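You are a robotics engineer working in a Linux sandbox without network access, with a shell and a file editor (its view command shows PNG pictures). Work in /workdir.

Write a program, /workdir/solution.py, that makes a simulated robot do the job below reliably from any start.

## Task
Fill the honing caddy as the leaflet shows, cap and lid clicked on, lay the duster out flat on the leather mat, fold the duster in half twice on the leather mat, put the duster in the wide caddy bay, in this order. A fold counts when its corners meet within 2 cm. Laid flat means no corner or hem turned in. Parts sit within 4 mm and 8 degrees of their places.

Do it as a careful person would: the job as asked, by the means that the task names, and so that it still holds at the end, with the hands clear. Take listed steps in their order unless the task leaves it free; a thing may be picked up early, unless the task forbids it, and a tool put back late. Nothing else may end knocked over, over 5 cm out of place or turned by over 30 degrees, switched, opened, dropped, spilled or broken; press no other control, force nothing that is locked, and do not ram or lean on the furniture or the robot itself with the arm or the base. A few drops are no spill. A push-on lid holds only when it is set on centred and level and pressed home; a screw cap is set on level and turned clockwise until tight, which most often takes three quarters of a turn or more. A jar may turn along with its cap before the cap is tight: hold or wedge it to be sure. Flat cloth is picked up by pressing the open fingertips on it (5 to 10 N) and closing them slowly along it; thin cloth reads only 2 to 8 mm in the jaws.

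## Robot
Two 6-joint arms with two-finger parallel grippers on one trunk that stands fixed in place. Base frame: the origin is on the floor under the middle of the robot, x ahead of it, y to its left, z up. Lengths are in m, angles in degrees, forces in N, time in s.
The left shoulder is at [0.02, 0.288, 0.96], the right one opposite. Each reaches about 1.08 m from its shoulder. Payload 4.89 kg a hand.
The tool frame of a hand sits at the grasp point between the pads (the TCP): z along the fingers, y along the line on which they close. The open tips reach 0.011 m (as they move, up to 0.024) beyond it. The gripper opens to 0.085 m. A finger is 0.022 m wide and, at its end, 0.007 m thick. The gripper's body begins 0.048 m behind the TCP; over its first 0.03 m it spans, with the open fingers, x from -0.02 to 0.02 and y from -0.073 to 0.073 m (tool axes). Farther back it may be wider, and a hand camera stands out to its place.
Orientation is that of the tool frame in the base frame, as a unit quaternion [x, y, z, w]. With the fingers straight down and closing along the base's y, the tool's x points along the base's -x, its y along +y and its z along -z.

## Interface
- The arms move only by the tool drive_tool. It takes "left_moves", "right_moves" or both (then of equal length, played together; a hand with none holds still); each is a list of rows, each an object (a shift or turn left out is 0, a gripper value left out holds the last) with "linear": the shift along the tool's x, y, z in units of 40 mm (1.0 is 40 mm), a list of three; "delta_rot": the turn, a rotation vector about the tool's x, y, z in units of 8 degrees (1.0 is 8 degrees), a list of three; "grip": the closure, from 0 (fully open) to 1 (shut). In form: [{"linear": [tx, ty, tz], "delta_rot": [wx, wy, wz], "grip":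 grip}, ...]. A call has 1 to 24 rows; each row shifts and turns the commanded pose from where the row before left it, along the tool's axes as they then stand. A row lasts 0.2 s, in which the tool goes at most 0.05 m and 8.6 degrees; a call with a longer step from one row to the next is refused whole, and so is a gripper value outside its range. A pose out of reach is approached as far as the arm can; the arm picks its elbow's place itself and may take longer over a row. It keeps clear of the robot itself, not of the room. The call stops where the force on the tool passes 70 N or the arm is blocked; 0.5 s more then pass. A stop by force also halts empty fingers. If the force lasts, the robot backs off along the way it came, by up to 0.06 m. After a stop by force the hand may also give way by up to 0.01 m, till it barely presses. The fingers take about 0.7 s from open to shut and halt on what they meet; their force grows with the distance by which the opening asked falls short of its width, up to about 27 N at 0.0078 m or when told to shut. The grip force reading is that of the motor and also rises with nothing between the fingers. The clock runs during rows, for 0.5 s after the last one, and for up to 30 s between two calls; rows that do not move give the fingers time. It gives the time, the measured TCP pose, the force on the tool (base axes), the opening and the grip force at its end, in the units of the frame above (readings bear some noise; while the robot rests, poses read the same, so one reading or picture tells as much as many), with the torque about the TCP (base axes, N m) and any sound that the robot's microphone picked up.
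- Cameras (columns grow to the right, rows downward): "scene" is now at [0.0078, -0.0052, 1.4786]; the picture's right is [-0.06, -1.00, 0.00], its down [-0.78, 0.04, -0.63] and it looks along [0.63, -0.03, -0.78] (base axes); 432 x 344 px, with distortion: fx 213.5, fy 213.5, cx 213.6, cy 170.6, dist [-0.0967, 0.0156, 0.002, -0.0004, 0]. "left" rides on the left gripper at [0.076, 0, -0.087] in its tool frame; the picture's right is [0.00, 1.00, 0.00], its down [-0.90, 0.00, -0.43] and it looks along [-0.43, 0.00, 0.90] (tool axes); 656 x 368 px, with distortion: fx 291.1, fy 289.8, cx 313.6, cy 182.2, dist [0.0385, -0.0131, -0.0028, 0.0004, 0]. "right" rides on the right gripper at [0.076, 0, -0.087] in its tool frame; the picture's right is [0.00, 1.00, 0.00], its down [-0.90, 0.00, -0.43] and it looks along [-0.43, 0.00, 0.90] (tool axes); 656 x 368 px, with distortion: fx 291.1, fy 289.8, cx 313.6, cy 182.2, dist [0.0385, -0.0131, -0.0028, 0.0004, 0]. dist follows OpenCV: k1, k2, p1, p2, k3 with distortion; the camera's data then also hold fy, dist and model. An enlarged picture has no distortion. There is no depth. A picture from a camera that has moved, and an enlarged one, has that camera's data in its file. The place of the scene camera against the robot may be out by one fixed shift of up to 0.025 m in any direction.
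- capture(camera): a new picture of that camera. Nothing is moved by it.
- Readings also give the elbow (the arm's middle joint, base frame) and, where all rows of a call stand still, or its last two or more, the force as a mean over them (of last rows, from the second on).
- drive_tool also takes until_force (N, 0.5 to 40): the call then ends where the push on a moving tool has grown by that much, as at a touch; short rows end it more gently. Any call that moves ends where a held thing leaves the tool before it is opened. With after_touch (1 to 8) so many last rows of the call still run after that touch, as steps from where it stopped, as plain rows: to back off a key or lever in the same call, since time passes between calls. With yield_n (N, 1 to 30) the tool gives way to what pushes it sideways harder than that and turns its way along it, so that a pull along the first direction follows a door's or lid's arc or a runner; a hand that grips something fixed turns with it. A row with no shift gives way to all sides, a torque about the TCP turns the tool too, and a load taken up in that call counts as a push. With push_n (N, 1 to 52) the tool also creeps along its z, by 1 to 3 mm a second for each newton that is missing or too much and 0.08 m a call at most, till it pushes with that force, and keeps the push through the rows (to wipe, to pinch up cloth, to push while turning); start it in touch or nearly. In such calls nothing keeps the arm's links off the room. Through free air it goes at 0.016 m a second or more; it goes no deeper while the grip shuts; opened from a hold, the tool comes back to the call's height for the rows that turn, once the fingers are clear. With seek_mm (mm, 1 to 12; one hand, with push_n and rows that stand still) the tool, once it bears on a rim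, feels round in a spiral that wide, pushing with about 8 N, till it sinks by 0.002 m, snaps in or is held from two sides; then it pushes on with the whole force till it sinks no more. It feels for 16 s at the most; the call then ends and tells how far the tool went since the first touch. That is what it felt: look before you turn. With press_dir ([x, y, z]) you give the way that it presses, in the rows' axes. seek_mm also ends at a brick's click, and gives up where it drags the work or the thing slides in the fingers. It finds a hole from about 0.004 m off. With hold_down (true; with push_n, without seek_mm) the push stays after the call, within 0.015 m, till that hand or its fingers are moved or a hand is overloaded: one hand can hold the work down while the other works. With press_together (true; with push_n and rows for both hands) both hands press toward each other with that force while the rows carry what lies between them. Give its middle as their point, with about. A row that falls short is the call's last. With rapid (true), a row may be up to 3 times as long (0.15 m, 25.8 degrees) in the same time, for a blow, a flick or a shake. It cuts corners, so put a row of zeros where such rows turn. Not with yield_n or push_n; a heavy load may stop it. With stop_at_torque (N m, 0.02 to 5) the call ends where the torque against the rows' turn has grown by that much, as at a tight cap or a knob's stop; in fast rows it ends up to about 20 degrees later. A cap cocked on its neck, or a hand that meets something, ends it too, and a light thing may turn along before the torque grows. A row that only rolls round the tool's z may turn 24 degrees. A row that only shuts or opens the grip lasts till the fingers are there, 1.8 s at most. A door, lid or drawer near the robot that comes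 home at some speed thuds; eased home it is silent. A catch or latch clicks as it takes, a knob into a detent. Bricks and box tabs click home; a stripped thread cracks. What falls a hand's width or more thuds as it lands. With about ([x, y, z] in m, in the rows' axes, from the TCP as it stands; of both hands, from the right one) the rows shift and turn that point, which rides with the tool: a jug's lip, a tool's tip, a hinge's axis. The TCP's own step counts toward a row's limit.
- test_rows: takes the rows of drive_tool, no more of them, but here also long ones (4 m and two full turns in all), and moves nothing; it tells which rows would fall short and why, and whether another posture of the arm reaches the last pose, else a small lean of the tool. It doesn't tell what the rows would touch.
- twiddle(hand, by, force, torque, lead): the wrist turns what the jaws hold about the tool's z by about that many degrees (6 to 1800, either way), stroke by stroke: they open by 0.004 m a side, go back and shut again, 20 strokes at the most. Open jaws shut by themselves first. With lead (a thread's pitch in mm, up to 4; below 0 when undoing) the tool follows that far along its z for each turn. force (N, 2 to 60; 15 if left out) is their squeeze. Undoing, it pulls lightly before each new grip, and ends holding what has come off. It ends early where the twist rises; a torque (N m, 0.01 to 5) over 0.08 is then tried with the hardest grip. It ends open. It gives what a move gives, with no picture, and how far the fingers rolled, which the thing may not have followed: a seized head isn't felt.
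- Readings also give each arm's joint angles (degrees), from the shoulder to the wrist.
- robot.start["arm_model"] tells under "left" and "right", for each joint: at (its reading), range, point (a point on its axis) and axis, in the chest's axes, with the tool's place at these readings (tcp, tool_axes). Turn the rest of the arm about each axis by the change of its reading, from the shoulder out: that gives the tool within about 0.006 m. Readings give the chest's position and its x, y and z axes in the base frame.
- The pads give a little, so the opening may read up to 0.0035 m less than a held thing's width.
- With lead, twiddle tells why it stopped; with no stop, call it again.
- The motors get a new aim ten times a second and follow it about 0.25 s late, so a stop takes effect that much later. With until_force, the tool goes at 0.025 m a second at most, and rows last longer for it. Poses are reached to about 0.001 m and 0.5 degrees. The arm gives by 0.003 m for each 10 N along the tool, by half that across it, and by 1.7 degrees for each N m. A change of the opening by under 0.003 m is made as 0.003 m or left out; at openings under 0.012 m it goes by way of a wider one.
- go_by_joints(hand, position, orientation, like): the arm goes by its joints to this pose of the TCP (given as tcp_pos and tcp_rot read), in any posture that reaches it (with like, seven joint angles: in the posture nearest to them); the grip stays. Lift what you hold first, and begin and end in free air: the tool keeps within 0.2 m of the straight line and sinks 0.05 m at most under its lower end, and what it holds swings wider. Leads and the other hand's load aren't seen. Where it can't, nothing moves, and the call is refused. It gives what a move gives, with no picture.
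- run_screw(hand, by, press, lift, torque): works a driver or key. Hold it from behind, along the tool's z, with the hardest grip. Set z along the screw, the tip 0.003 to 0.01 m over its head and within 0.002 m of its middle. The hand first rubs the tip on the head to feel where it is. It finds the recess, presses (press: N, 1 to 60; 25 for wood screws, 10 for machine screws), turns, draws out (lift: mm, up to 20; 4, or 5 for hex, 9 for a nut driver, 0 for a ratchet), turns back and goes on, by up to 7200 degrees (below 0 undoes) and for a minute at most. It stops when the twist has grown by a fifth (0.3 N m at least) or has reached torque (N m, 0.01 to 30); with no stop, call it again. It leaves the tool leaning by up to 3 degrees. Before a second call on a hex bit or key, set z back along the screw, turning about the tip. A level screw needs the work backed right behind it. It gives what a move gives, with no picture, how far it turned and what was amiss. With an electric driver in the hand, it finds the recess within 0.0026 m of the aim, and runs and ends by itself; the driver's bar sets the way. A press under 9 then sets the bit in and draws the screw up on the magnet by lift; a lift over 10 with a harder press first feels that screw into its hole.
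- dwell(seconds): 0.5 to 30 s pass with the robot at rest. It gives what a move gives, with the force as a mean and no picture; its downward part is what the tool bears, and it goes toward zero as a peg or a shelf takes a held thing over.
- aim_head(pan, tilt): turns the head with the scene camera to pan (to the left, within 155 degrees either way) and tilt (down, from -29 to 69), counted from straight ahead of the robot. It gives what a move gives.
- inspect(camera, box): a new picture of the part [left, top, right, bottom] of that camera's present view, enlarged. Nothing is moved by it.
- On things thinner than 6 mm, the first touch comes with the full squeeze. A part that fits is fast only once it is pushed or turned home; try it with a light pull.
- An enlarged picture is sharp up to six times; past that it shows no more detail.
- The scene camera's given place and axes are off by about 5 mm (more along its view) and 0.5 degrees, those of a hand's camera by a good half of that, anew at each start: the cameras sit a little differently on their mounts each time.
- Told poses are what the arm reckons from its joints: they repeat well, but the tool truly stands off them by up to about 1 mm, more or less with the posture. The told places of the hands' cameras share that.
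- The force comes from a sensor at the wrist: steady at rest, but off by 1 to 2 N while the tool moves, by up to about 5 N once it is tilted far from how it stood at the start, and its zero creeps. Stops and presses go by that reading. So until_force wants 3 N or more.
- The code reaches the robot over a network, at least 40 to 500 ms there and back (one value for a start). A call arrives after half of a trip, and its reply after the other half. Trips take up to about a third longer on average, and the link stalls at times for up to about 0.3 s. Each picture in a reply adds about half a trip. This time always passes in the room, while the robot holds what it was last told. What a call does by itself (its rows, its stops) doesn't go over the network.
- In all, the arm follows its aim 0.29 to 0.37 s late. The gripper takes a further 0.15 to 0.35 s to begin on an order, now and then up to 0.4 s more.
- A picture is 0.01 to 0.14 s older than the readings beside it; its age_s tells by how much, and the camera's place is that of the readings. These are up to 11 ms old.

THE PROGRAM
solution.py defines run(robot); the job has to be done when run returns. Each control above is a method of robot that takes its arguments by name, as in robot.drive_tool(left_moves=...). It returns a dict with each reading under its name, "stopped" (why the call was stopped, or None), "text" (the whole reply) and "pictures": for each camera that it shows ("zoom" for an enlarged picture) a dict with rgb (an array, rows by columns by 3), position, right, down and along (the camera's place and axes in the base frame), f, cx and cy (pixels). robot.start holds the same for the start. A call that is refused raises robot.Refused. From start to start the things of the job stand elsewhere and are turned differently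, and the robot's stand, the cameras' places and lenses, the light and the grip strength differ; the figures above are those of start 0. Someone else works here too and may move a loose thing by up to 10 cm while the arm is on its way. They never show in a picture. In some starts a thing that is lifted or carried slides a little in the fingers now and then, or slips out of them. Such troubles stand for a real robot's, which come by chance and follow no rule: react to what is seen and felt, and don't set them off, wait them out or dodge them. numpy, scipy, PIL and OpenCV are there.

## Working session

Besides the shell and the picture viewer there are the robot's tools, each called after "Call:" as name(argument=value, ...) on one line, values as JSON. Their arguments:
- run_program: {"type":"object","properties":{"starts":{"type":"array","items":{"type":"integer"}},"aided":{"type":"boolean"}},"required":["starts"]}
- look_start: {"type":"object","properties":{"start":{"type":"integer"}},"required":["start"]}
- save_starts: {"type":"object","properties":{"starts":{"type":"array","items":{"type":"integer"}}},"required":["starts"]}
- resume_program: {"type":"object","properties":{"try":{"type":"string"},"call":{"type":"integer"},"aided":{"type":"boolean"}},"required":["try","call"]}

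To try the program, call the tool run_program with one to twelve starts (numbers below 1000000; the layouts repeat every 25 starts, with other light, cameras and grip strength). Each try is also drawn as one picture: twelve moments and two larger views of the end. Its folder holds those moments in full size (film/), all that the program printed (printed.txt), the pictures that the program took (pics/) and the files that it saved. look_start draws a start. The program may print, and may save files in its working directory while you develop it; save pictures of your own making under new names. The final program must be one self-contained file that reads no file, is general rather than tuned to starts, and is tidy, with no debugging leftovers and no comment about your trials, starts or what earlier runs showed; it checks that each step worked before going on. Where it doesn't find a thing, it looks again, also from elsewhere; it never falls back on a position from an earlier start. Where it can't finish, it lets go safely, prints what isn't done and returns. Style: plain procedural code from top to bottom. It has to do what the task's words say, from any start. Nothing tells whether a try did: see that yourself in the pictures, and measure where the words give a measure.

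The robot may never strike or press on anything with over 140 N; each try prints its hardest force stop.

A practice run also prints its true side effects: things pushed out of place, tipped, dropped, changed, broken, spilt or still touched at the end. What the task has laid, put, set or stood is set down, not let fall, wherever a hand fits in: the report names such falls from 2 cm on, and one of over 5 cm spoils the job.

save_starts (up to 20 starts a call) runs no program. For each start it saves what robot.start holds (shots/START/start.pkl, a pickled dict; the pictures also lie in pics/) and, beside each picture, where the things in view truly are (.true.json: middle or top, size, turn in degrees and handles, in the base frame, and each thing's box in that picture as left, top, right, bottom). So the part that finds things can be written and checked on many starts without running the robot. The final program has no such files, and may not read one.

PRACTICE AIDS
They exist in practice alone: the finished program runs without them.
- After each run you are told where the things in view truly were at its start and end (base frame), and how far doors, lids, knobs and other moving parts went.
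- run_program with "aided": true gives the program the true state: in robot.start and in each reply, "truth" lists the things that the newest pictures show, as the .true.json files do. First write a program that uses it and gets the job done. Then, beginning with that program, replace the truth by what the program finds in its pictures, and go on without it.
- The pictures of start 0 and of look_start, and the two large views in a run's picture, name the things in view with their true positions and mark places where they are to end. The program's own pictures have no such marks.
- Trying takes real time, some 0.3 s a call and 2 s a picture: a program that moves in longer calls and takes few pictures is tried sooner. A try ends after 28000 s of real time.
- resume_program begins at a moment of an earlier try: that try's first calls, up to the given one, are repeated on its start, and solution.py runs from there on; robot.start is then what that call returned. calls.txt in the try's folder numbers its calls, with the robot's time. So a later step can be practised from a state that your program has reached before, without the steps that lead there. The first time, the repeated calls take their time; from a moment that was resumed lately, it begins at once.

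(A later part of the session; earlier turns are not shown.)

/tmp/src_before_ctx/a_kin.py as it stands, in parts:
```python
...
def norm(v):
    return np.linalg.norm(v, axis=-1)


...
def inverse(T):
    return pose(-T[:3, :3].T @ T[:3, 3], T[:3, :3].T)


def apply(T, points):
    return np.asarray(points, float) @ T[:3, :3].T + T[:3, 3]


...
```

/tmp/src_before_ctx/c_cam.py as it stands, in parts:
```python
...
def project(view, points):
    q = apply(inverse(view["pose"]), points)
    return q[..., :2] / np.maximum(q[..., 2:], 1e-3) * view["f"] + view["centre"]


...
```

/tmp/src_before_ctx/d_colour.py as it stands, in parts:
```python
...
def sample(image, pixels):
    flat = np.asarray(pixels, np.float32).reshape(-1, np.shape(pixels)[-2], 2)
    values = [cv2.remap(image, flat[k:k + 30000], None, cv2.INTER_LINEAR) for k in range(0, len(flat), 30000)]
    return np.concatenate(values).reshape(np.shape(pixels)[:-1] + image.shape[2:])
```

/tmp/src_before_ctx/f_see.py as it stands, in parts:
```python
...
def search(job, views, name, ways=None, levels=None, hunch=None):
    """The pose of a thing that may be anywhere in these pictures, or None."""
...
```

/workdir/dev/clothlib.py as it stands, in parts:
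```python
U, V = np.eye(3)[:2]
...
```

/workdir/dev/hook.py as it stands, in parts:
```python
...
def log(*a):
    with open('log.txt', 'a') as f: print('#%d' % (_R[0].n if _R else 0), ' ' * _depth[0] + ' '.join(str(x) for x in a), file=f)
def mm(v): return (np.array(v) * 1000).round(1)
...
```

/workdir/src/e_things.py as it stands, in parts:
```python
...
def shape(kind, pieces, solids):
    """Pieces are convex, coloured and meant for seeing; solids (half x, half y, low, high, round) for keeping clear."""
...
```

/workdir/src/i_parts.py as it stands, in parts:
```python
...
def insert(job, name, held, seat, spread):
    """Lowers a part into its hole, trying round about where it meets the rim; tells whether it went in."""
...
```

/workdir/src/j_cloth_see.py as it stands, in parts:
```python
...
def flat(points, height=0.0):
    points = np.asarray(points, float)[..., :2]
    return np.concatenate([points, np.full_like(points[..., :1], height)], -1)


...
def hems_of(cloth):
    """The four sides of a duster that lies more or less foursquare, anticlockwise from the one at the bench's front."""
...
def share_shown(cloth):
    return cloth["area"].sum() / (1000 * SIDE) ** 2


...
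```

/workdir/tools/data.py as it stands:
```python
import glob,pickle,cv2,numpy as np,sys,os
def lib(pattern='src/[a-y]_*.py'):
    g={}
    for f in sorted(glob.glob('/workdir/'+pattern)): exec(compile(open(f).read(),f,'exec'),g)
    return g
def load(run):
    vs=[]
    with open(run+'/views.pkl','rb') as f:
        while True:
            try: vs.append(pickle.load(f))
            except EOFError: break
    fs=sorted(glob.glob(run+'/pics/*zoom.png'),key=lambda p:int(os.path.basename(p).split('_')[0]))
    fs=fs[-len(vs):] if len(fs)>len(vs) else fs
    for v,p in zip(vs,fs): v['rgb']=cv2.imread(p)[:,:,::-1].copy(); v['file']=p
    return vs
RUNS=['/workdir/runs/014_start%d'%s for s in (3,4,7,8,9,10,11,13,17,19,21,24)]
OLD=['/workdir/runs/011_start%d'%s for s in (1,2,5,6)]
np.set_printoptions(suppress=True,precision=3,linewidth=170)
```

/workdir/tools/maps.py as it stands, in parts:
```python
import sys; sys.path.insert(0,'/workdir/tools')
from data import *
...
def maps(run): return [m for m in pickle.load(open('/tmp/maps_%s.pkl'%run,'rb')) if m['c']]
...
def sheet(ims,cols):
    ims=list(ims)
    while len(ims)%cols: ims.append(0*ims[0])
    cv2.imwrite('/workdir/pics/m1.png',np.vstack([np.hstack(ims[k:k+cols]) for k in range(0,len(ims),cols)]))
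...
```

```bash
cd /workdir; cat > tools/step.py <<'E'
import sys; sys.path.insert(0,'/workdir/tools')
from maps import *
# step.py RUN act R px cols [starts]: true-colour top views before and after each such step
run,act,R,px,cols=sys.argv[1],sys.argv[2],float(sys.argv[3])/1000,int(sys.argv[4]),int(sys.argv[5]); M=maps(run); V={}
def top(m,which=-1):
    if m['start'] not in V: V.clear(); V[m['start']]=load('/workdir/runs/%s_start%d'%(run,m['start']))
    v=[v for v in V[m['start']] if v['n']<=m['n']][which]; c=m['c']; mid=(c['rim'].min(0)+c['rim'].max(0))/2
    g=np.linspace(-R,R,px); grid=mid+flat(np.dstack(np.meshgrid(g,-g)))
    im=sample(v['rgb'].astype(np.float32),project(v,apply(m['job']['bench'],grid))); im=np.ascontiguousarray(np.clip(im*200/np.percentile(im[...,0],80),0,255).astype(np.uint8)[:,:,::-1])
    for j,p in enumerate(m['own']):
        q=((p-mid)[:2]*[1,-1]/R/2+.5)*px; cv2.circle(im,tuple(q.astype(int)),3,[(0,0,255),(255,0,0),(0,160,0),(0,0,0)][j],-1)
    cv2.putText(im,'%d #%d'%(m['start'],m['n']),(2,11),0,.4,(255,255,255),1); return im
ims=[]
for a,b in zip(M,M[1:]):
    if b['act'].startswith(act) and (len(sys.argv)<7 or str(b['start']) in sys.argv[6:] or '-a' in sys.argv[6:] and len(sys.argv)==7): ims+=[top(b)] if '-a' in sys.argv else [top(a),top(b)]
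sheet(ims,cols)
E
python tools/step.py 051 stow 90 235 6
```

```text
(no output)
```

View /workdir/pics/m1.png

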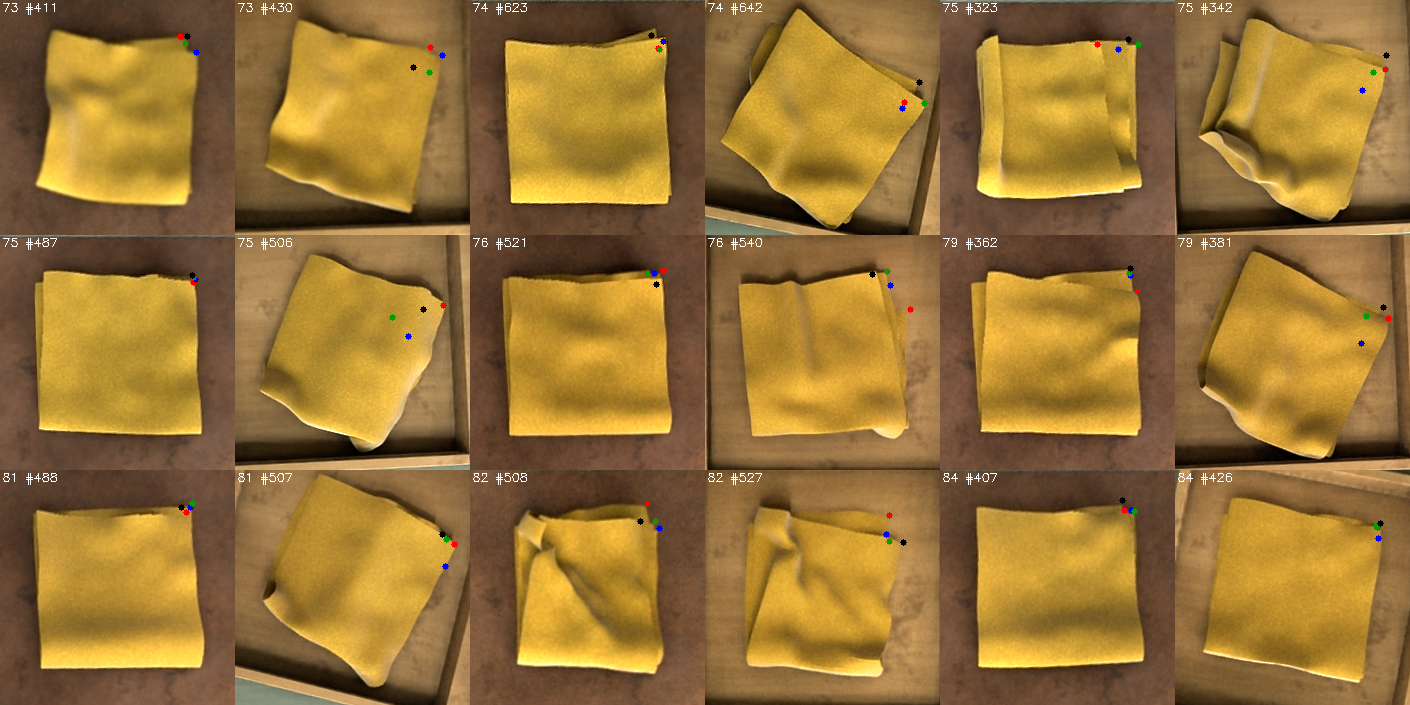

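```bash
cd /workdir; python tools/step.py 051 fold_once 140 235 6 -a
```

```text
(no output)
```

View /workdir/pics/m1.png

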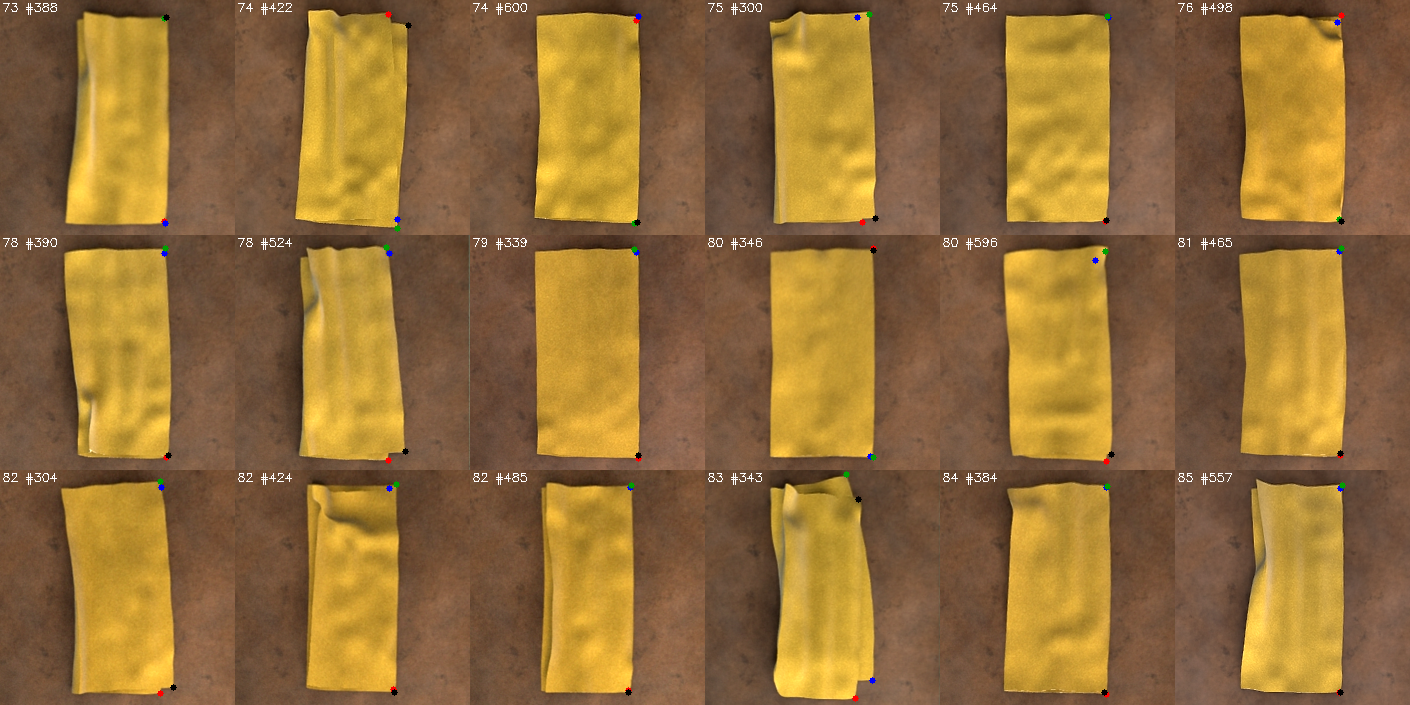

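```bash
cd /workdir; python - <<'E'
import re,glob
for f in sorted(glob.glob('runs/05[01]_*/log.txt')):
    L=open(f).read().split('\n')
    for i,l in enumerate(L):
        if '> fold_once' in l:
            seg=L[i:i+45]; j=next((k for k,x in enumerate(seg) if 'SEEN' in x),None)
            if j is None: continue
            seg=seg[:j+1]; p=next(k for k,x in enumerate(seg) if 'PINCH' in x)
            gs=['/'.join(re.findall(r' g(\S+)',x)) for x in seg[p-2:] if ' . ' in x and len(re.findall(r' g(\S+)',x))==2][:6]
            ev=sum('push_n' in x and ' l4 ' in x for x in seg)
            prev=next(x for x in L[i::-1] if 'SEEN' in x)
            print(f[14:16],seg[-1].split()[0],'lev',ev,*gs[:2],gs[4] if len(gs)>4 else '','|',re.sub(' +',' ',seg[-1].split('area')[1]).split('3D')[0],'| flat',re.search(r'XY (\[.*\])',prev)[1])
E
```

```text
62 #335 lev 2 2.4/2.1 2.4/2.1 2.4/2.1 |  0.51 121/5 252/6 117/12 236/6 XY [243 8 245 7 252 236]  | flat [243 245 246 245 351 341]
62 #457 lev 2 2.4/2.4 2.4/2.4 2.4/2.4 |  0.48 103/3 245/5 121/6 241/26 XY [241 9 248 2 247 243]  | flat [241 243 247 242 347 341]
63 #611 lev 1 8.8/2.1 2.7/2.1 2.7/2.1 |  0.47 119/2 246/7 93/7 248/21 XY [ 2 244 2 244 246 242]  | flat [241 244 244 244 345 343]
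64 #413 lev 1 2.0/2.0 2.0/2.0 2.0/2.0 |  0.50 119/5 243/5 118/6 237/5 XY [248 3 242 3 245 245]  | flat [245 245 243 247 348 345]
65 #491 lev 2 5.6/2.8 2.0/2.4 2.0/2.4 |  0.52 120/4 243/6 121/4 244/3 XY [ 1 246 5 242 246 242]  | flat [243 245 245 238 348 339]
66 #357 lev 1 2.4/2.8 2.4/2.0 2.4/2.0 |  0.50 114/3 245/6 116/6 240/4 XY [246 5 240 2 241 245]  | flat [240 241 238 248 338 346]
67 #424 lev 1 2.1/3.2 2.1/2.1 2.1/2.1 |  0.51 118/6 247/6 116/4 244/6 XY [ 4 245 1 248 248 244]  | flat [245 243 243 248 348 344]
67 #648 lev 3 3.6/2.5 2.1/2.1 2.1/2.1 |  0.50 112/11 246/7 116/5 239/6 XY [ 16 246 6 245 250 241]  | flat [244 248 246 244 347 347]
68 #310 lev 4 7.7/10.5 2.1/10.1 2.1/10.5 |  0.50 116/4 246/11 120/9 240/10 XY [ 10 241 28 243 232 253]  | flat [240 246 241 246 345 343]
68 #507 lev 1 2.4/2.8 2.4/2.8 2.4/2.8 |  0.50 97/10 247/23 117/12 237/15 XY [ 11 246 22 238 257 227]  | flat [238 246 245 242 338 349]
69 #461 lev 1 6.8/6.4 2.0/2.0 2.0/2.0 |  0.51 117/3 244/6 119/5 242/2 XY [ 2 240 1 241 241 240]  | flat [242 239 245 242 344 341]
70 #546 lev 5 2.3/2.0 2.3/2.0 2.3/2.0 |  0.51 109/15 245/9 114/15 229/8 XY [243 16 248 21 259 233]  | flat [245 239 242 244 349 337]
72 #797 lev 2 4.7/2.1 2.5/2.1 2.5/2.1 |  0.48 121/3 244/8 99/4 248/16 XY [245 3 247 6 248 244]  | flat [245 245 246 244 348 345]
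77 #414 lev 1 5.6/2.0 2.9/2.0 2.0/2.0 |  0.51 117/3 243/6 114/8 241/5 XY [ 25 231 17 243 254 221]  | flat [238 241 242 243 347 334]
73 #388 lev 1 2.3/2.0 2.3/2.0 2.3/2.0 |  0.47 120/3 244/4 101/4 255/11 XY [ 2 243 3 243 242 245]  | flat [243 240 244 243 343 343]
74 #422 lev 1 3.2/2.0 2.3/2.0 2.0/2.0 |  0.51 119/3 253/11 120/14 251/4 XY [245 11 242 27 256 232]  | flat [245 241 237 242 344 338]
74 #600 lev 2 2.0/2.0 2.0/2.0 2.0/2.0 |  0.50 121/4 251/6 119/6 246/7 XY [ 6 247 4 240 241 246]  | flat [241 247 247 237 338 349]
75 #300 lev 1 2.1/10.5 2.1/10.5 2.1/10.1 |  0.49 117/6 251/5 118/10 248/6 XY [245 14 244 16 248 241]  | flat [241 244 244 245 345 344]
75 #464 lev 1 2.1/2.1 2.1/2.1 2.1/2.1 |  0.51 119/4 250/6 126/6 244/3 XY [243 2 243 2 245 241]  | flat [243 245 245 243 344 346]
76 #498 lev 1 4.8/2.0 2.0/2.0 2.0/2.0 |  0.50 120/4 244/7 124/7 247/7 XY [ 9 235 3 245 242 237]  | flat [238 242 243 241 345 336]
78 #390 lev 1 2.0/6.8 2.0/2.9 2.0/2.9 |  0.49 104/6 251/6 129/8 251/13 XY [243 6 248 3 250 241]  | flat [241 243 247 246 347 343]
78 #524 lev 2 3.2/10.1 3.2/9.5 3.2/9.5 |  0.47 124/10 255/10 98/12 251/8 XY [246 8 245 23 254 237]  | flat [241 245 247 244 345 346]
79 #339 lev 2 1.9/1.9 1.9/1.9 1.9/1.9 |  0.51 120/3 252/4 123/3 246/3 XY [245 4 245 4 249 241]  | flat [245 245 245 248 350 345]
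80 #346 lev 3 4.5/5.1 1.9/1.9 1.9/1.9 |  0.51 123/3 249/4 122/5 246/4 XY [248 4 247 1 248 246]  | flat [248 245 247 248 351 347]
80 #596 lev 3 1.9/8.3 1.9/6.7 1.9/2.9 |  0.52 123/5 256/10 121/6 247/5 XY [239 16 242 9 250 232]  | flat [243 246 246 245 351 342]
81 #465 lev 3 2.0/2.0 2.0/2.0 2.0/2.0 |  0.50 120/6 251/8 121/5 242/8 XY [242 4 245 1 246 241]  | flat [237 246 245 242 345 341]
82 #304 lev 2 3.2/10.4 2.4/9.9 2.4/9.9 |  0.49 113/11 257/10 118/6 246/12 XY [245 8 246 17 252 238]  | flat [243 247 243 244 346 345]
82 #424 lev 1 3.2/3.2 3.2/2.4 3.2/2.4 |  0.44 107/4 245/4 107/3 245/3 XY [240 10 248 4 244 243]  | flat [243 246 247 245 349 346]
82 #485 lev 2 4.0/4.0 2.4/2.4 2.4/2.4 |  0.45 107/4 247/6 107/4 248/6 XY [242 3 247 1 245 244]  | flat [240 246 247 242 347 344]
83 #343 lev 1 2.6/2.6 2.6/2.0 2.6/2.0 |  0.47 117/17 274/31 101/8 248/17 XY [ 30 247 33 238 267 216]  | flat [243 246 241 236 344 340]
84 #384 lev 1 11.7/3.1 11.3/2.0 2.7/2.0 |  0.51 126/3 253/8 118/9 245/6 XY [247 2 245 3 248 245]  | flat [245 245 246 247 349 346]
85 #557 lev 2 2.9/2.0 2.9/2.0 2.9/2.0 |  0.47 121/4 247/5 99/3 248/18 XY [242 4 246 1 246 242]  | flat [242 243 245 243 344 343]
```

```bash
cd /workdir; grep -h 'CLOTH down' runs/051_start82/log.txt runs/051_start79/log.txt | cut -c1-120; python - <<'E'
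import sys; sys.path.insert(0,'tools')
from data import *
ims=[]
for run,ns in (('051_start82',(298,479)),('051_start79',(333,))):
    vs=load('runs/'+run)
    for n in ns:
        i=min(range(len(vs)),key=lambda i:abs(vs[i]['n']-n)); print(vs[i]['n'],vs[i]['rgb'].shape)
        a=cv2.resize(vs[i]['rgb'],(660,371),interpolation=cv2.INTER_AREA)
        b=vs[i+2]['rgb']; H,W=b.shape[:2]; b=b[H//12:H-H//12,W//2-H//4:W//2+H//4]; b=cv2.resize(np.rot90(b),(660,371))
        ims.append(np.hstack([a,b])[:,:,::-1])
cv2.imwrite('pics/m1.png',np.vstack(ims))
E
```

```text
#297  CLOTH down [[56,-123,4],[58,122,4],[57,129,4],[73,-117,4]] sides [245   8 247  18] 0.49 top 26.0 real 1132
#417  CLOTH down [[56,-121,8],[51,119,6],[59,125,4],[56,-123,6]] sides [240  10 248   2] 0.45 top 18.0 real 1820
#478  CLOTH down [[55,-122,8],[56,120,6],[59,124,4],[54,-124,8]] sides [242   4 248   3] 0.44 top 22.0 real 2242
#501  CLOTH down [[45,127,6],[56,108,6],[54,113,4],[33,112,18]] sides [22  6 25 23] 0.22 top 24.0 real 2426
#521  CLOTH down [[339,-63,10],[336,-77,10],[338,-82,10],[348,-84,10]] sides [14  5 10 22] 0.21 top 42.0 real 2585
#332  CLOTH down [[58,-126,6],[56,119,8],[54,123,9],[57,-121,9]] sides [245   5 245   6] 0.51 top 29.0 real 1173
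#355  CLOTH down [[61,106,6],[54,119,4],[53,121,5],[54,125,6]] sides [15  2  5 20] 0.27 top 20.0 real 1360
#375  CLOTH down [[382,-114,9],[359,-135,9],[362,-114,9],[376,-106,9]] sides [31 21 16  9] 0.25 top 35.0 real 1564
#499  CLOTH down [[-111,27,4],[-23,-60,26],[-84,-44,3],[-98,-26,4]] sides [126  67  23  55] 0.15 top 55.0 real 2774
297 (373, 656, 3)
478 (373, 656, 3)
332 (373, 656, 3)
```

View /workdir/pics/m1.png

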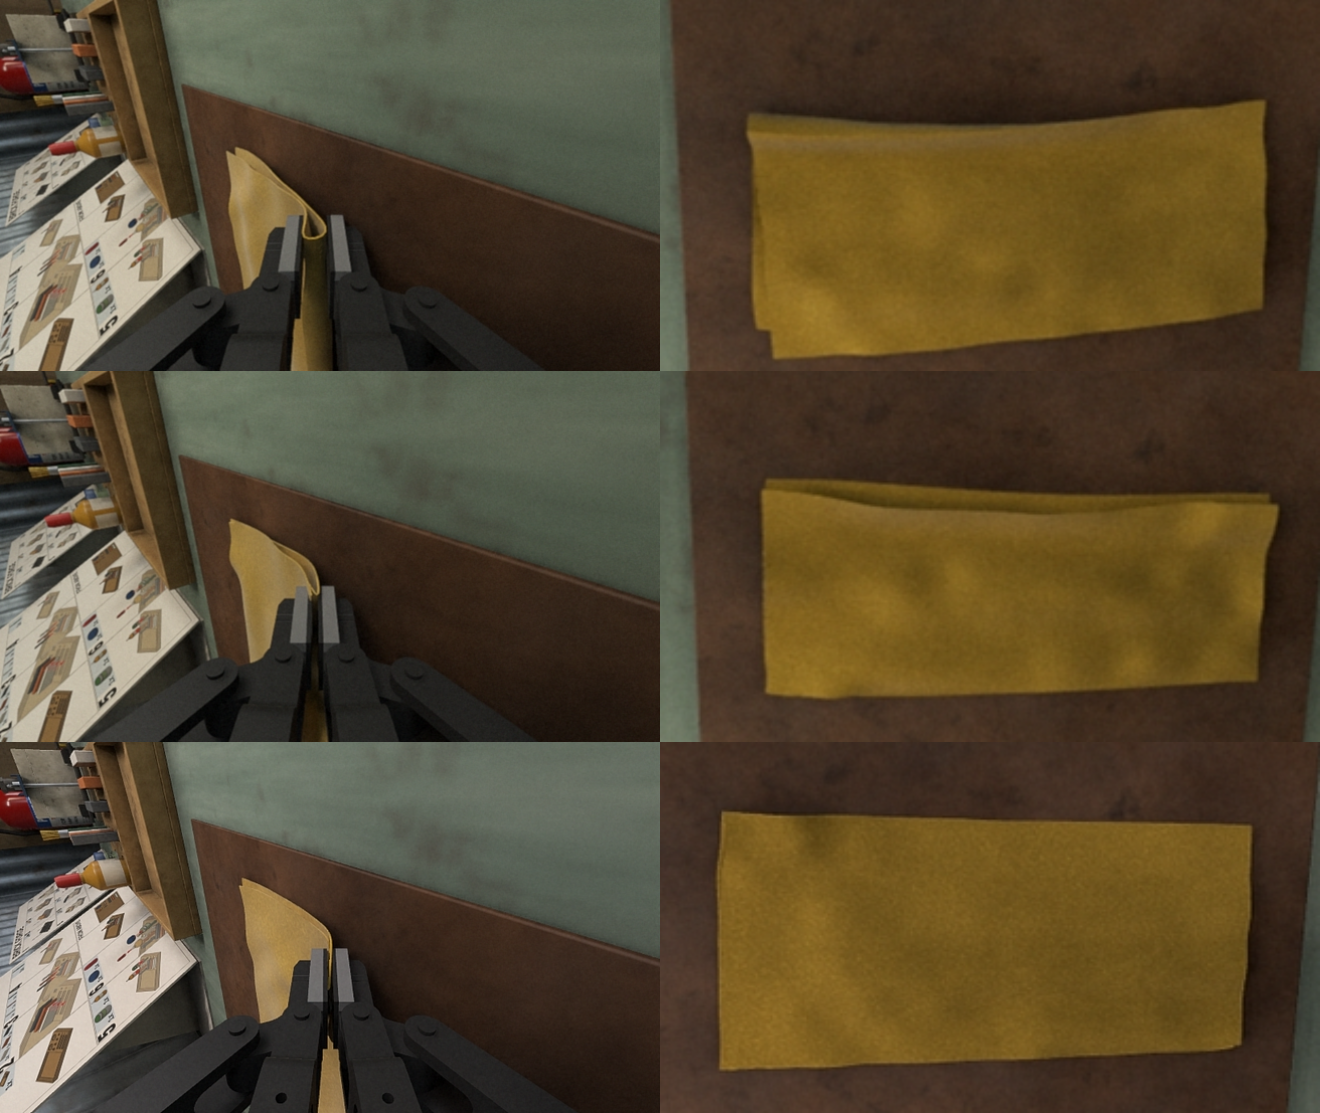

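```bash
cd /workdir; python - <<'E'
import sys; sys.path.insert(0,'tools')
from maps import *
np.set_printoptions(precision=1)
M=maps('050')+maps('051'); P=[]
for m in M:
    o=m['own']; sd=norm(o-np.roll(o,-1,0))
    if sd.min()>.238 and share_shown(m['c'])>.99:
        s=np.linspace(0,1,241); a,b=np.meshgrid(s,s); a=a[...,None]; b=b[...,None]
        g=(1-a)*(1-b)*o[0]+a*(1-b)*o[1]+a*b*o[2]+(1-a)*b*o[3]
        sh=sample(m['c']['shade'].mean(0),(g-m['c']['origin'])[...,:2]*1000)
        for im in (sh,sh.T):
            d=np.abs(ndimage.gaussian_filter(im,(4,1.2),order=(0,1)))[12:-12]; p=d.mean(0); p=p/p[12:-12].mean(); P+=[p,p[::-1]]
p=np.mean(P,0); print(len(P)); q=p[10:231]-ndimage.gaussian_filter1d(p[10:231],12); x=np.arange(10,231)/240
print({n:round(float((q*np.cos(2*np.pi*n*x)).mean()*100),1) for n in range(6,27)})
# aim vs offset
for run in ('050','051'):
  M=maps(run)
  for a,b in zip(M,M[1:]):
    if b['act'].startswith('fold_once'):
        L=[l for l in open('runs/%s_start%d/log.txt'%(run,b['start'])) if l[0]=='#' and a['n']<int(l.split()[0][1:])<b['n'] and "'push_n': 8" in l]
        pos=[apply(inverse(a['job']['bench']),np.array(x.split(),float)/1000) for x in re.findall(r' [lr]\d+ \[(.*?)\]',L[-1])]
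        o,e=a['own'],b['own']; out=[]
        for p,sgn in zip(pos,(1,-1)):
            k=np.argsort(-sgn*o[:,1])[:2]; k=k[np.argsort(o[k,0])]
            out.append('aim %5.1f len %3d off u%4d v%4d'%(1000*(p[0]-o[k,0].mean()),1000*norm(o[k[0]]-o[k[1]]),*(1000*(e[k[1]]-e[k[0]])[:2])))
        h=hems_of(b['c']); print(b['start'],b['n'],'L',out[0],'w%d'%(1000*h[2]['length']),'| R',out[1],'w%d'%(1000*h[0]['length']),re.findall(r' g(\S+)',L[-1]),'top',round(1000*(a['t']['top_z']-.743)))
E
```

```text
240
{6: 0.6, 7: 0.1, 8: -0.3, 9: -0.4, 10: 0.1, 11: -0.8, 12: -1.3, 13: -1.4, 14: -1.4, 15: -0.3, 16: 3.3, 17: 0.9, 18: 0.3, 19: -0.1, 20: 0.2, 21: -0.2, 22: -0.3, 23: 0.1, 24: 0.0, 25: 0.1, 26: -0.0}
62 335 L aim   0.7 len 244 off u   0 v   8 w119 | R aim  -2.1 len 244 off u   0 v   7 w121 ['2.4', '2.1'] top 6
62 457 L aim   3.1 len 243 off u  -7 v  -5 w128 | R aim  -0.2 len 241 off u   1 v   1 w97 ['2.4', '2.4'] top 10
63 611 L aim   0.8 len 241 off u   0 v   2 w101 | R aim  -0.1 len 243 off u   0 v   2 w119 ['8.8', '2.1'] top 7
64 413 L aim  -0.0 len 245 off u   0 v  -2 w122 | R aim   0.1 len 246 off u   0 v   2 w122 ['2.0', '2.0'] top 5
65 491 L aim   2.0 len 244 off u  -2 v  -4 w123 | R aim  -0.8 len 243 off u  -1 v   0 w124 ['5.6', '2.8'] top 7
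66 357 L aim   0.3 len 247 off u  -1 v   1 w119 | R aim   0.9 len 241 off u   0 v  -4 w120 ['2.4', '2.8'] top 10
67 424 L aim   0.6 len 243 off u   0 v   0 w122 | R aim  -0.0 len 244 off u   0 v  -3 w120 ['2.1', '3.2'] top 6
67 648 L aim   2.8 len 246 off u   0 v  -5 w121 | R aim   1.3 len 243 off u -15 v  -4 w120 ['3.6', '2.5'] top 6
68 310 L aim   3.8 len 241 off u -25 v  12 w113 | R aim   1.7 len 239 off u  -1 v   9 w122 ['7.7', '10.5'] top 9
68 507 L aim   3.3 len 245 off u -10 v  19 w139 | R aim   1.1 len 238 off u   2 v  10 w103 ['2.4', '2.8'] top 15
69 461 L aim   4.3 len 244 off u  -1 v   0 w122 | R aim   1.8 len 242 off u   1 v  -1 w123 ['6.8', '6.4'] top 6
70 546 L aim   2.1 len 243 off u -17 v  11 w121 | R aim  -0.1 len 239 off u  -4 v  15 w124 ['2.3', '2.0'] top 8
72 797 L aim   2.0 len 243 off u   5 v   1 w102 | R aim   0.5 len 244 off u  -1 v   2 w128 ['4.7', '2.1'] top 6
77 414 L aim   4.7 len 242 off u  12 v -11 w124 | R aim  -1.9 len 237 off u   9 v -23 w120 ['5.6', '2.0'] top 10
73 388 L aim  -3.2 len 243 off u   2 v   1 w101 | R aim  -0.3 len 243 off u  -1 v   1 w120 ['2.3', '2.0'] top 8
74 422 L aim  -0.8 len 242 off u -23 v  13 w120 | R aim  -0.0 len 240 off u   0 v  10 w119 ['3.2', '2.0'] top 12
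74 600 L aim   0.6 len 241 off u  -2 v  -5 w119 | R aim  -4.5 len 247 off u   3 v   0 w121 ['2.0', '2.0'] top 11
75 300 L aim  -5.5 len 244 off u  13 v   3 w118 | R aim  -4.6 len 245 off u  15 v   4 w117 ['2.1', '10.5'] top 9
75 464 L aim   0.7 len 245 off u   0 v   2 w126 | R aim  -3.0 len 242 off u   1 v   1 w119 ['2.1', '2.1'] top 7
76 498 L aim   4.7 len 237 off u  -4 v  -7 w124 | R aim  -3.5 len 242 off u  -2 v   2 w120 ['4.8', '2.0'] top 13
78 390 L aim  -3.7 len 243 off u   0 v   6 w129 | R aim  -1.9 len 245 off u   2 v   2 w104 ['2.0', '6.8'] top 5
78 524 L aim   1.1 len 245 off u  -3 v   7 w98 | R aim  -2.8 len 243 off u  21 v   9 w124 ['3.2', '10.1'] top 7
79 339 L aim  -0.9 len 244 off u  -2 v   3 w123 | R aim  -1.5 len 248 off u   0 v   4 w120 ['1.9', '1.9'] top 5
80 346 L aim  -1.8 len 247 off u   0 v   1 w122 | R aim   0.1 len 245 off u  -3 v   0 w123 ['4.5', '5.1'] top 4
80 596 L aim  -0.6 len 246 off u  12 v  10 w121 | R aim  -1.8 len 245 off u   4 v   7 w123 ['1.9', '8.3'] top 6
81 465 L aim  -0.6 len 246 off u   2 v   3 w121 | R aim  -0.6 len 241 off u   0 v   1 w120 ['2.0', '2.0'] top 8
82 304 L aim   0.4 len 246 off u   0 v   7 w118 | R aim  -2.1 len 244 off u  15 v   7 w113 ['3.2', '10.4'] top 10
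82 424 L aim   3.3 len 246 off u  -8 v  -4 w107 | R aim  -2.8 len 245 off u   0 v   3 w107 ['3.2', '3.2'] top 7
82 485 L aim   1.5 len 246 off u  -1 v  -2 w107 | R aim  -1.8 len 242 off u   0 v   1 w107 ['4.0', '4.0'] top 7
83 343 L aim  -1.6 len 241 off u  14 v -28 w101 | R aim   0.6 len 242 off u -20 v -21 w117 ['2.6', '2.6'] top 8
84 384 L aim  -0.4 len 244 off u   2 v   0 w118 | R aim   1.0 len 247 off u  -2 v   2 w126 ['11.7', '3.1'] top 5
85 557 L aim  -1.0 len 242 off u  -2 v  -3 w99 | R aim  -1.7 len 242 off u  -1 v   0 w121 ['2.9', '2.0'] top 10
```

```bash
cd /workdir
nproc; free -g | head -2; sed -n '/seat_part bottle/,/CADDY/p' runs/051_start74/log.txt | grep -v dots | cut -c1-150 | head -30; grep -n -E 'fetch_early|plan_step|swing' runs/051_start74/log.txt | cut -c1-120 | head -30;  sed -n '/fetch_early pot/,/seat_part medium slip/p' runs/051_start74/log.txt | grep -v dots | cut -c1-150 | head -60
```

```text
2
               total        used        free      shared  buff/cache   available
Mem:               3           0           2           0           1           3
#203 > seat_part bottle
#203  > survey
#204   . 326.6 {} r1 [ 998.9 -266.1  890.6] F[ 0.3 -0.2  0.4] g48.7 
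#205   . 329.2 {'rapid': True} r10 [ 566.7    5.2 1142.8] F[ 0.8  0.  -0.3] g85.3 
#207   . 331.0 {'rapid': True} r5 [ 723.6 -149.4 1141.1] F[ 0.4 -0.3 -0.1] g85.3 
#209   . 332.7 {'rapid': True} r5 [ 841.5 -318.2 1135.3] F[ 0.6  0.5 -0.5] g85.3 
#211   . 334.5 {'rapid': True} r5 [ 913.1 -464.8 1106.8] F[ 0.5 -0.8  0.1] g85.3 
#212  < survey ok 
#212  > find_caddy
#212  < find_caddy True 
#212  < find_parts missing [] (3s cpu)
#212  < plan_step None 
#212  > survey
#213   . 339.6 {} r1 [ 913.1 -464.6 1106.7] F[ 0.3 -0.5  0.1] g85.3 
#214   . 342.3 {'rapid': True} r10 [ 517.5  -43.5 1127.1] F[0.8 0.  0.4] g85.3 
#216   . 344.1 {'rapid': True} r5 [ 674.7 -198.6 1126.9] F[0.7 0.7 0.1] g85.3 
#218   . 345.8 {'rapid': True} r5 [ 836.8 -360.2 1128.3] F[ 0.2  0.  -0.3] g85.3 
#220   . 347.6 {'rapid': True} r5 [ 915.1 -512.5 1102.5] F[0.7 0.1 1. ] g85.3 
#221  < survey ok 
#221  > find_caddy
#221  < find_caddy True 
#221  < find_parts missing [] (3s cpu)
#221  < plan_step None 
#221  > survey
#222   . 352.8 {} r1 [ 915.3 -512.2 1102.2] F[0.5 0.4 0.5] g85.3 
#223   . 355.4 {'rapid': True} r10 [ 586.1   30.5 1144.2] F[ 0.2 -0.1 -1.1] g85.3 
#225   . 357.2 {'rapid': True} r5 [ 689.4 -133.8 1138.3] F[ 0.  -1.  -0.1] g85.3 
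#227   . 358.9 {'rapid': True} r5 [ 794.7 -282.4 1124. ] F[ 0.5 -0.5  0. ] g85.3 
#229   . 360.7 {'rapid': True} r5 [ 898.5 -417.1 1098. ] F[-0.5 -1.4  0.7] g85.3 
#230  < survey ok 
30:#17  < plan_step True cost 1.5 12/b92/r32 -> 12/b42/r48 
56:#33  < plan_step True cost 1.6 0/b59/r41 -> 0/b40/r45 
80:#47  < plan_step True cost 4.4 37/b27/r-53 -> 37/b72/r45 
105:#63 > fetch_early pot
121:#75 < fetch_early None 
122:#75 > fetch_early bottle
140:#88 < fetch_early None 
142:#88  < plan_step True cost 1.8 38/b83/r-82 -> 52/b47/r45 
173:#104  < plan_step True cost 2.5 45/b102/r-132 -> 45/b52/r50 
199:#120  < plan_step True cost 2.3 38/b87/r-139 -> 52/b56/r50 
226:#137  < plan_step False cost 5.6 0/b21/r101 -> 0/b43/r-70 
243:#150  < plan_step True cost 1.7 45/b66/r97 -> 45/b56/r-43 
282:#165 > swing_caddy
313:#187 < swing_caddy None 
315:#187  < plan_step True cost 3.5 12/b105/r-1 -> 12/b25/r-23 
376:#212  < plan_step None 
395:#221  < plan_step None 
414:#230  < plan_step None 
451:#248  < plan_step None 
470:#257  < plan_step None 
#63 > fetch_early pot
#63  > take pot
#64   . 96.0 {'rapid': True} r7 [1071.7 -338.8  849. ] F[0.2 0.6 3.4] g56.3 
#66   . 97.0 {} r1 [1072.  -337.6  840.1] F[0.  0.6 2.4] g56.3 
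#67   . 99.9 {'until_force': 5} r11 [1071.7 -337.8  789.1] F[0.2 1.  3.9] g56.3 
#68   . 102.1 {} r2 [1071.6 -337.7  789. ] F[0.  0.8 3.5] g44.1 
#69   . 103.6 {} r4 [1071.6 -337.6  839.1] F[-0.4  0.9  1.9] g44.1 
#69  < take ok 
#70  . 106.5 {} r11 [ 800.1 -348.4  827.3] F[-0.3  0.2  1.2] g44.1 
#70  > set_down
#71   . 109.5 {'until_force': 3} r24 [ 799.2 -348.3  789. ] F[ 1.  -0.2  2.1] g44.1 !! stopped in row 12 (right hand): touch
#71  < set_down None 
#72  . 110.4 {} r1 [ 799.2 -348.3  789.4] F[0.4 0.2 1.1] g44.1 
#73  . 111.6 {} r2 [ 799.2 -348.4  789.6] F[0.8 0.1 2.9] g48.7 
#74  . 113.3 {} r5 [ 798.9 -348.2  849.7] F[ 0.1 -0.6  2. ] g48.7 
#75  fit lie_there pot [-0.8  0.2  0.5] [ 0.  -0.   0.1] match 0.89 seen 1.84
#75 < fetch_early None 
#75 > fetch_early bottle
#75  > take bottle
#76   . 117.3 {'rapid': True} r15 [1116.5 -271.2  860.1] F[-0.4  1.2  4.7] g56.0 
#78   . 118.3 {} r1 [1115.3 -272.4  850.7] F[-1.   1.   3.8] g56.0 
#79   . 121.2 {'until_force': 5} r11 [1114.9 -271.2  799.8] F[-0.2  1.4  4.1] g56.0 
#80   . 123.2 {} r2 [1114.8 -271.3  799.9] F[-0.2  1.4  4.5] g43.5 
#81   . 124.7 {} r4 [1115.  -271.5  850.2] F[-0.6  0.6  3.2] g31.9 !! stopped in row 4 (right hand): the held thing left the tool
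#81  < take ok 
#82  . 125.7 {} r2 [1115.  -271.4  850.6] F[-0.6  0.8  3.4] g10.4 
#83  . 127.0 {} r3 [1116.2 -270.   850.2] F[-3.3  2.8 19.5] g10.4 
#83  !! travel failed right [1116.5 -271.7  837.9]
#83  > set_down
#84   . 128.0 {'until_force': 3} r24 [1117.  -271.   849.8] F[-1.3  1.7  5.3] g10.4 !! stopped in row 2 (right hand): touch
#85   . 129.1 {'until_force': 3} r24 [1116.1 -271.3  849.9] F[-0.5  1.8  4.2] g10.4 !! stopped in row 2 (right hand): touch
#85  < set_down None 
#86  . 129.9 {} r1 [1116.1 -271.4  850. ] F[-0.8  0.8  3.9] g10.4 
#87  . 131.3 {} r2 [1116.1 -271.4  850. ] F[-0.6  0.7  3.7] g15.7 
#88  . 133.0 {} r5 [1116.6 -271.5  909.6] F[-0.4  1.2  3.1] g15.7 
#88 < fetch_early None 
#88 > seat_part fine slip stone
#88  < plan_step True cost 1.8 38/b83/r-82 -> 52/b47/r45 
#88  > take fine slip stone
#89   . 138.7 {'rapid': True} r24 [639.6 -43.6 831. ] F[-0.8 -1.4  0. ] g25.5 
#91   . 139.7 {} r1 [639.  -41.1 819.7] F[-1.1 -0.8  0.5] g25.5 
#92   . 142.6 {'until_force': 5} r11 [639.8 -41.4 768.6] F[-1.  -1.4  0.4] g25.5 
#93   . 144.0 {} r2 [639.8 -41.4 768.7] F[-0.6 -1.1  0.5] g13.3 
#94   . 145.4 {} r4 [639.7 -41.7 817.7] F[-0.9 -1.7 -0.3] g12.8 
#94  < take ok 
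#95  . 151.0 {} r24 [ 969.8 -233.3  856.5] F[-1.  -1.2  1.2] g12.8 
#96   fit held_as_seen fine slip stone [ 0.2 -0.6  0.7] [-0. -0.  0.] match 0.82 seen 0.61
#96   fit held_as_seen fine slip stone [ 5.  -5.4  8.7] [-4.1 -4.   0.1] match 0.64 seen 0.52
#96  < held_as_seen [0. 0. 0.] [0. 0. 0.]TRUE off [ 0.3 -0.4 -0.1] tilt 179 
#96  > insert fine slip stone
#97   . 152.0 {} r1 [ 969.8 -232.2  848.5] F[-0.5 -1.1  1.9] g12.8 
#98   . 152.9 {} r1 [ 970.8 -232.4  848.4] F[-1.1 -1.   1.6] g12.8 
#99   . 153.7 {} r1 [ 969.7 -231.4  847.1] F[-1.2 -0.8  1.3] g12.8 
#100   . 157.0 {'until_force': 4} r13 [ 970.3 -231.4  817.7] F[-1.1 -0.9  4.4] g12.8 
#100  < insert True 
#101  . 157.8 {} r1 [ 970.2 -231.3  817.6] F[-1.  -1.2  4.7] g12.8 
#102  . 159.1 {} r2 [ 969.9 -231.4  816.5] F[-1.9 -1.   1.2] g18.0 
#103  . 160.9 {} r6 [ 969.8 -231.5  876.6] F[-1.2 -0.5  1.2] g18.0 
#104  fit lie_there fine slip stone [ 2.5 -2.1 -1.4] [0.1 0.  0. ] match 0.89 seen 0.69
#104  fit lie_there caddy [0. 0. 0.] [0. 0. 0.] match 0.00 seen 0.00
```

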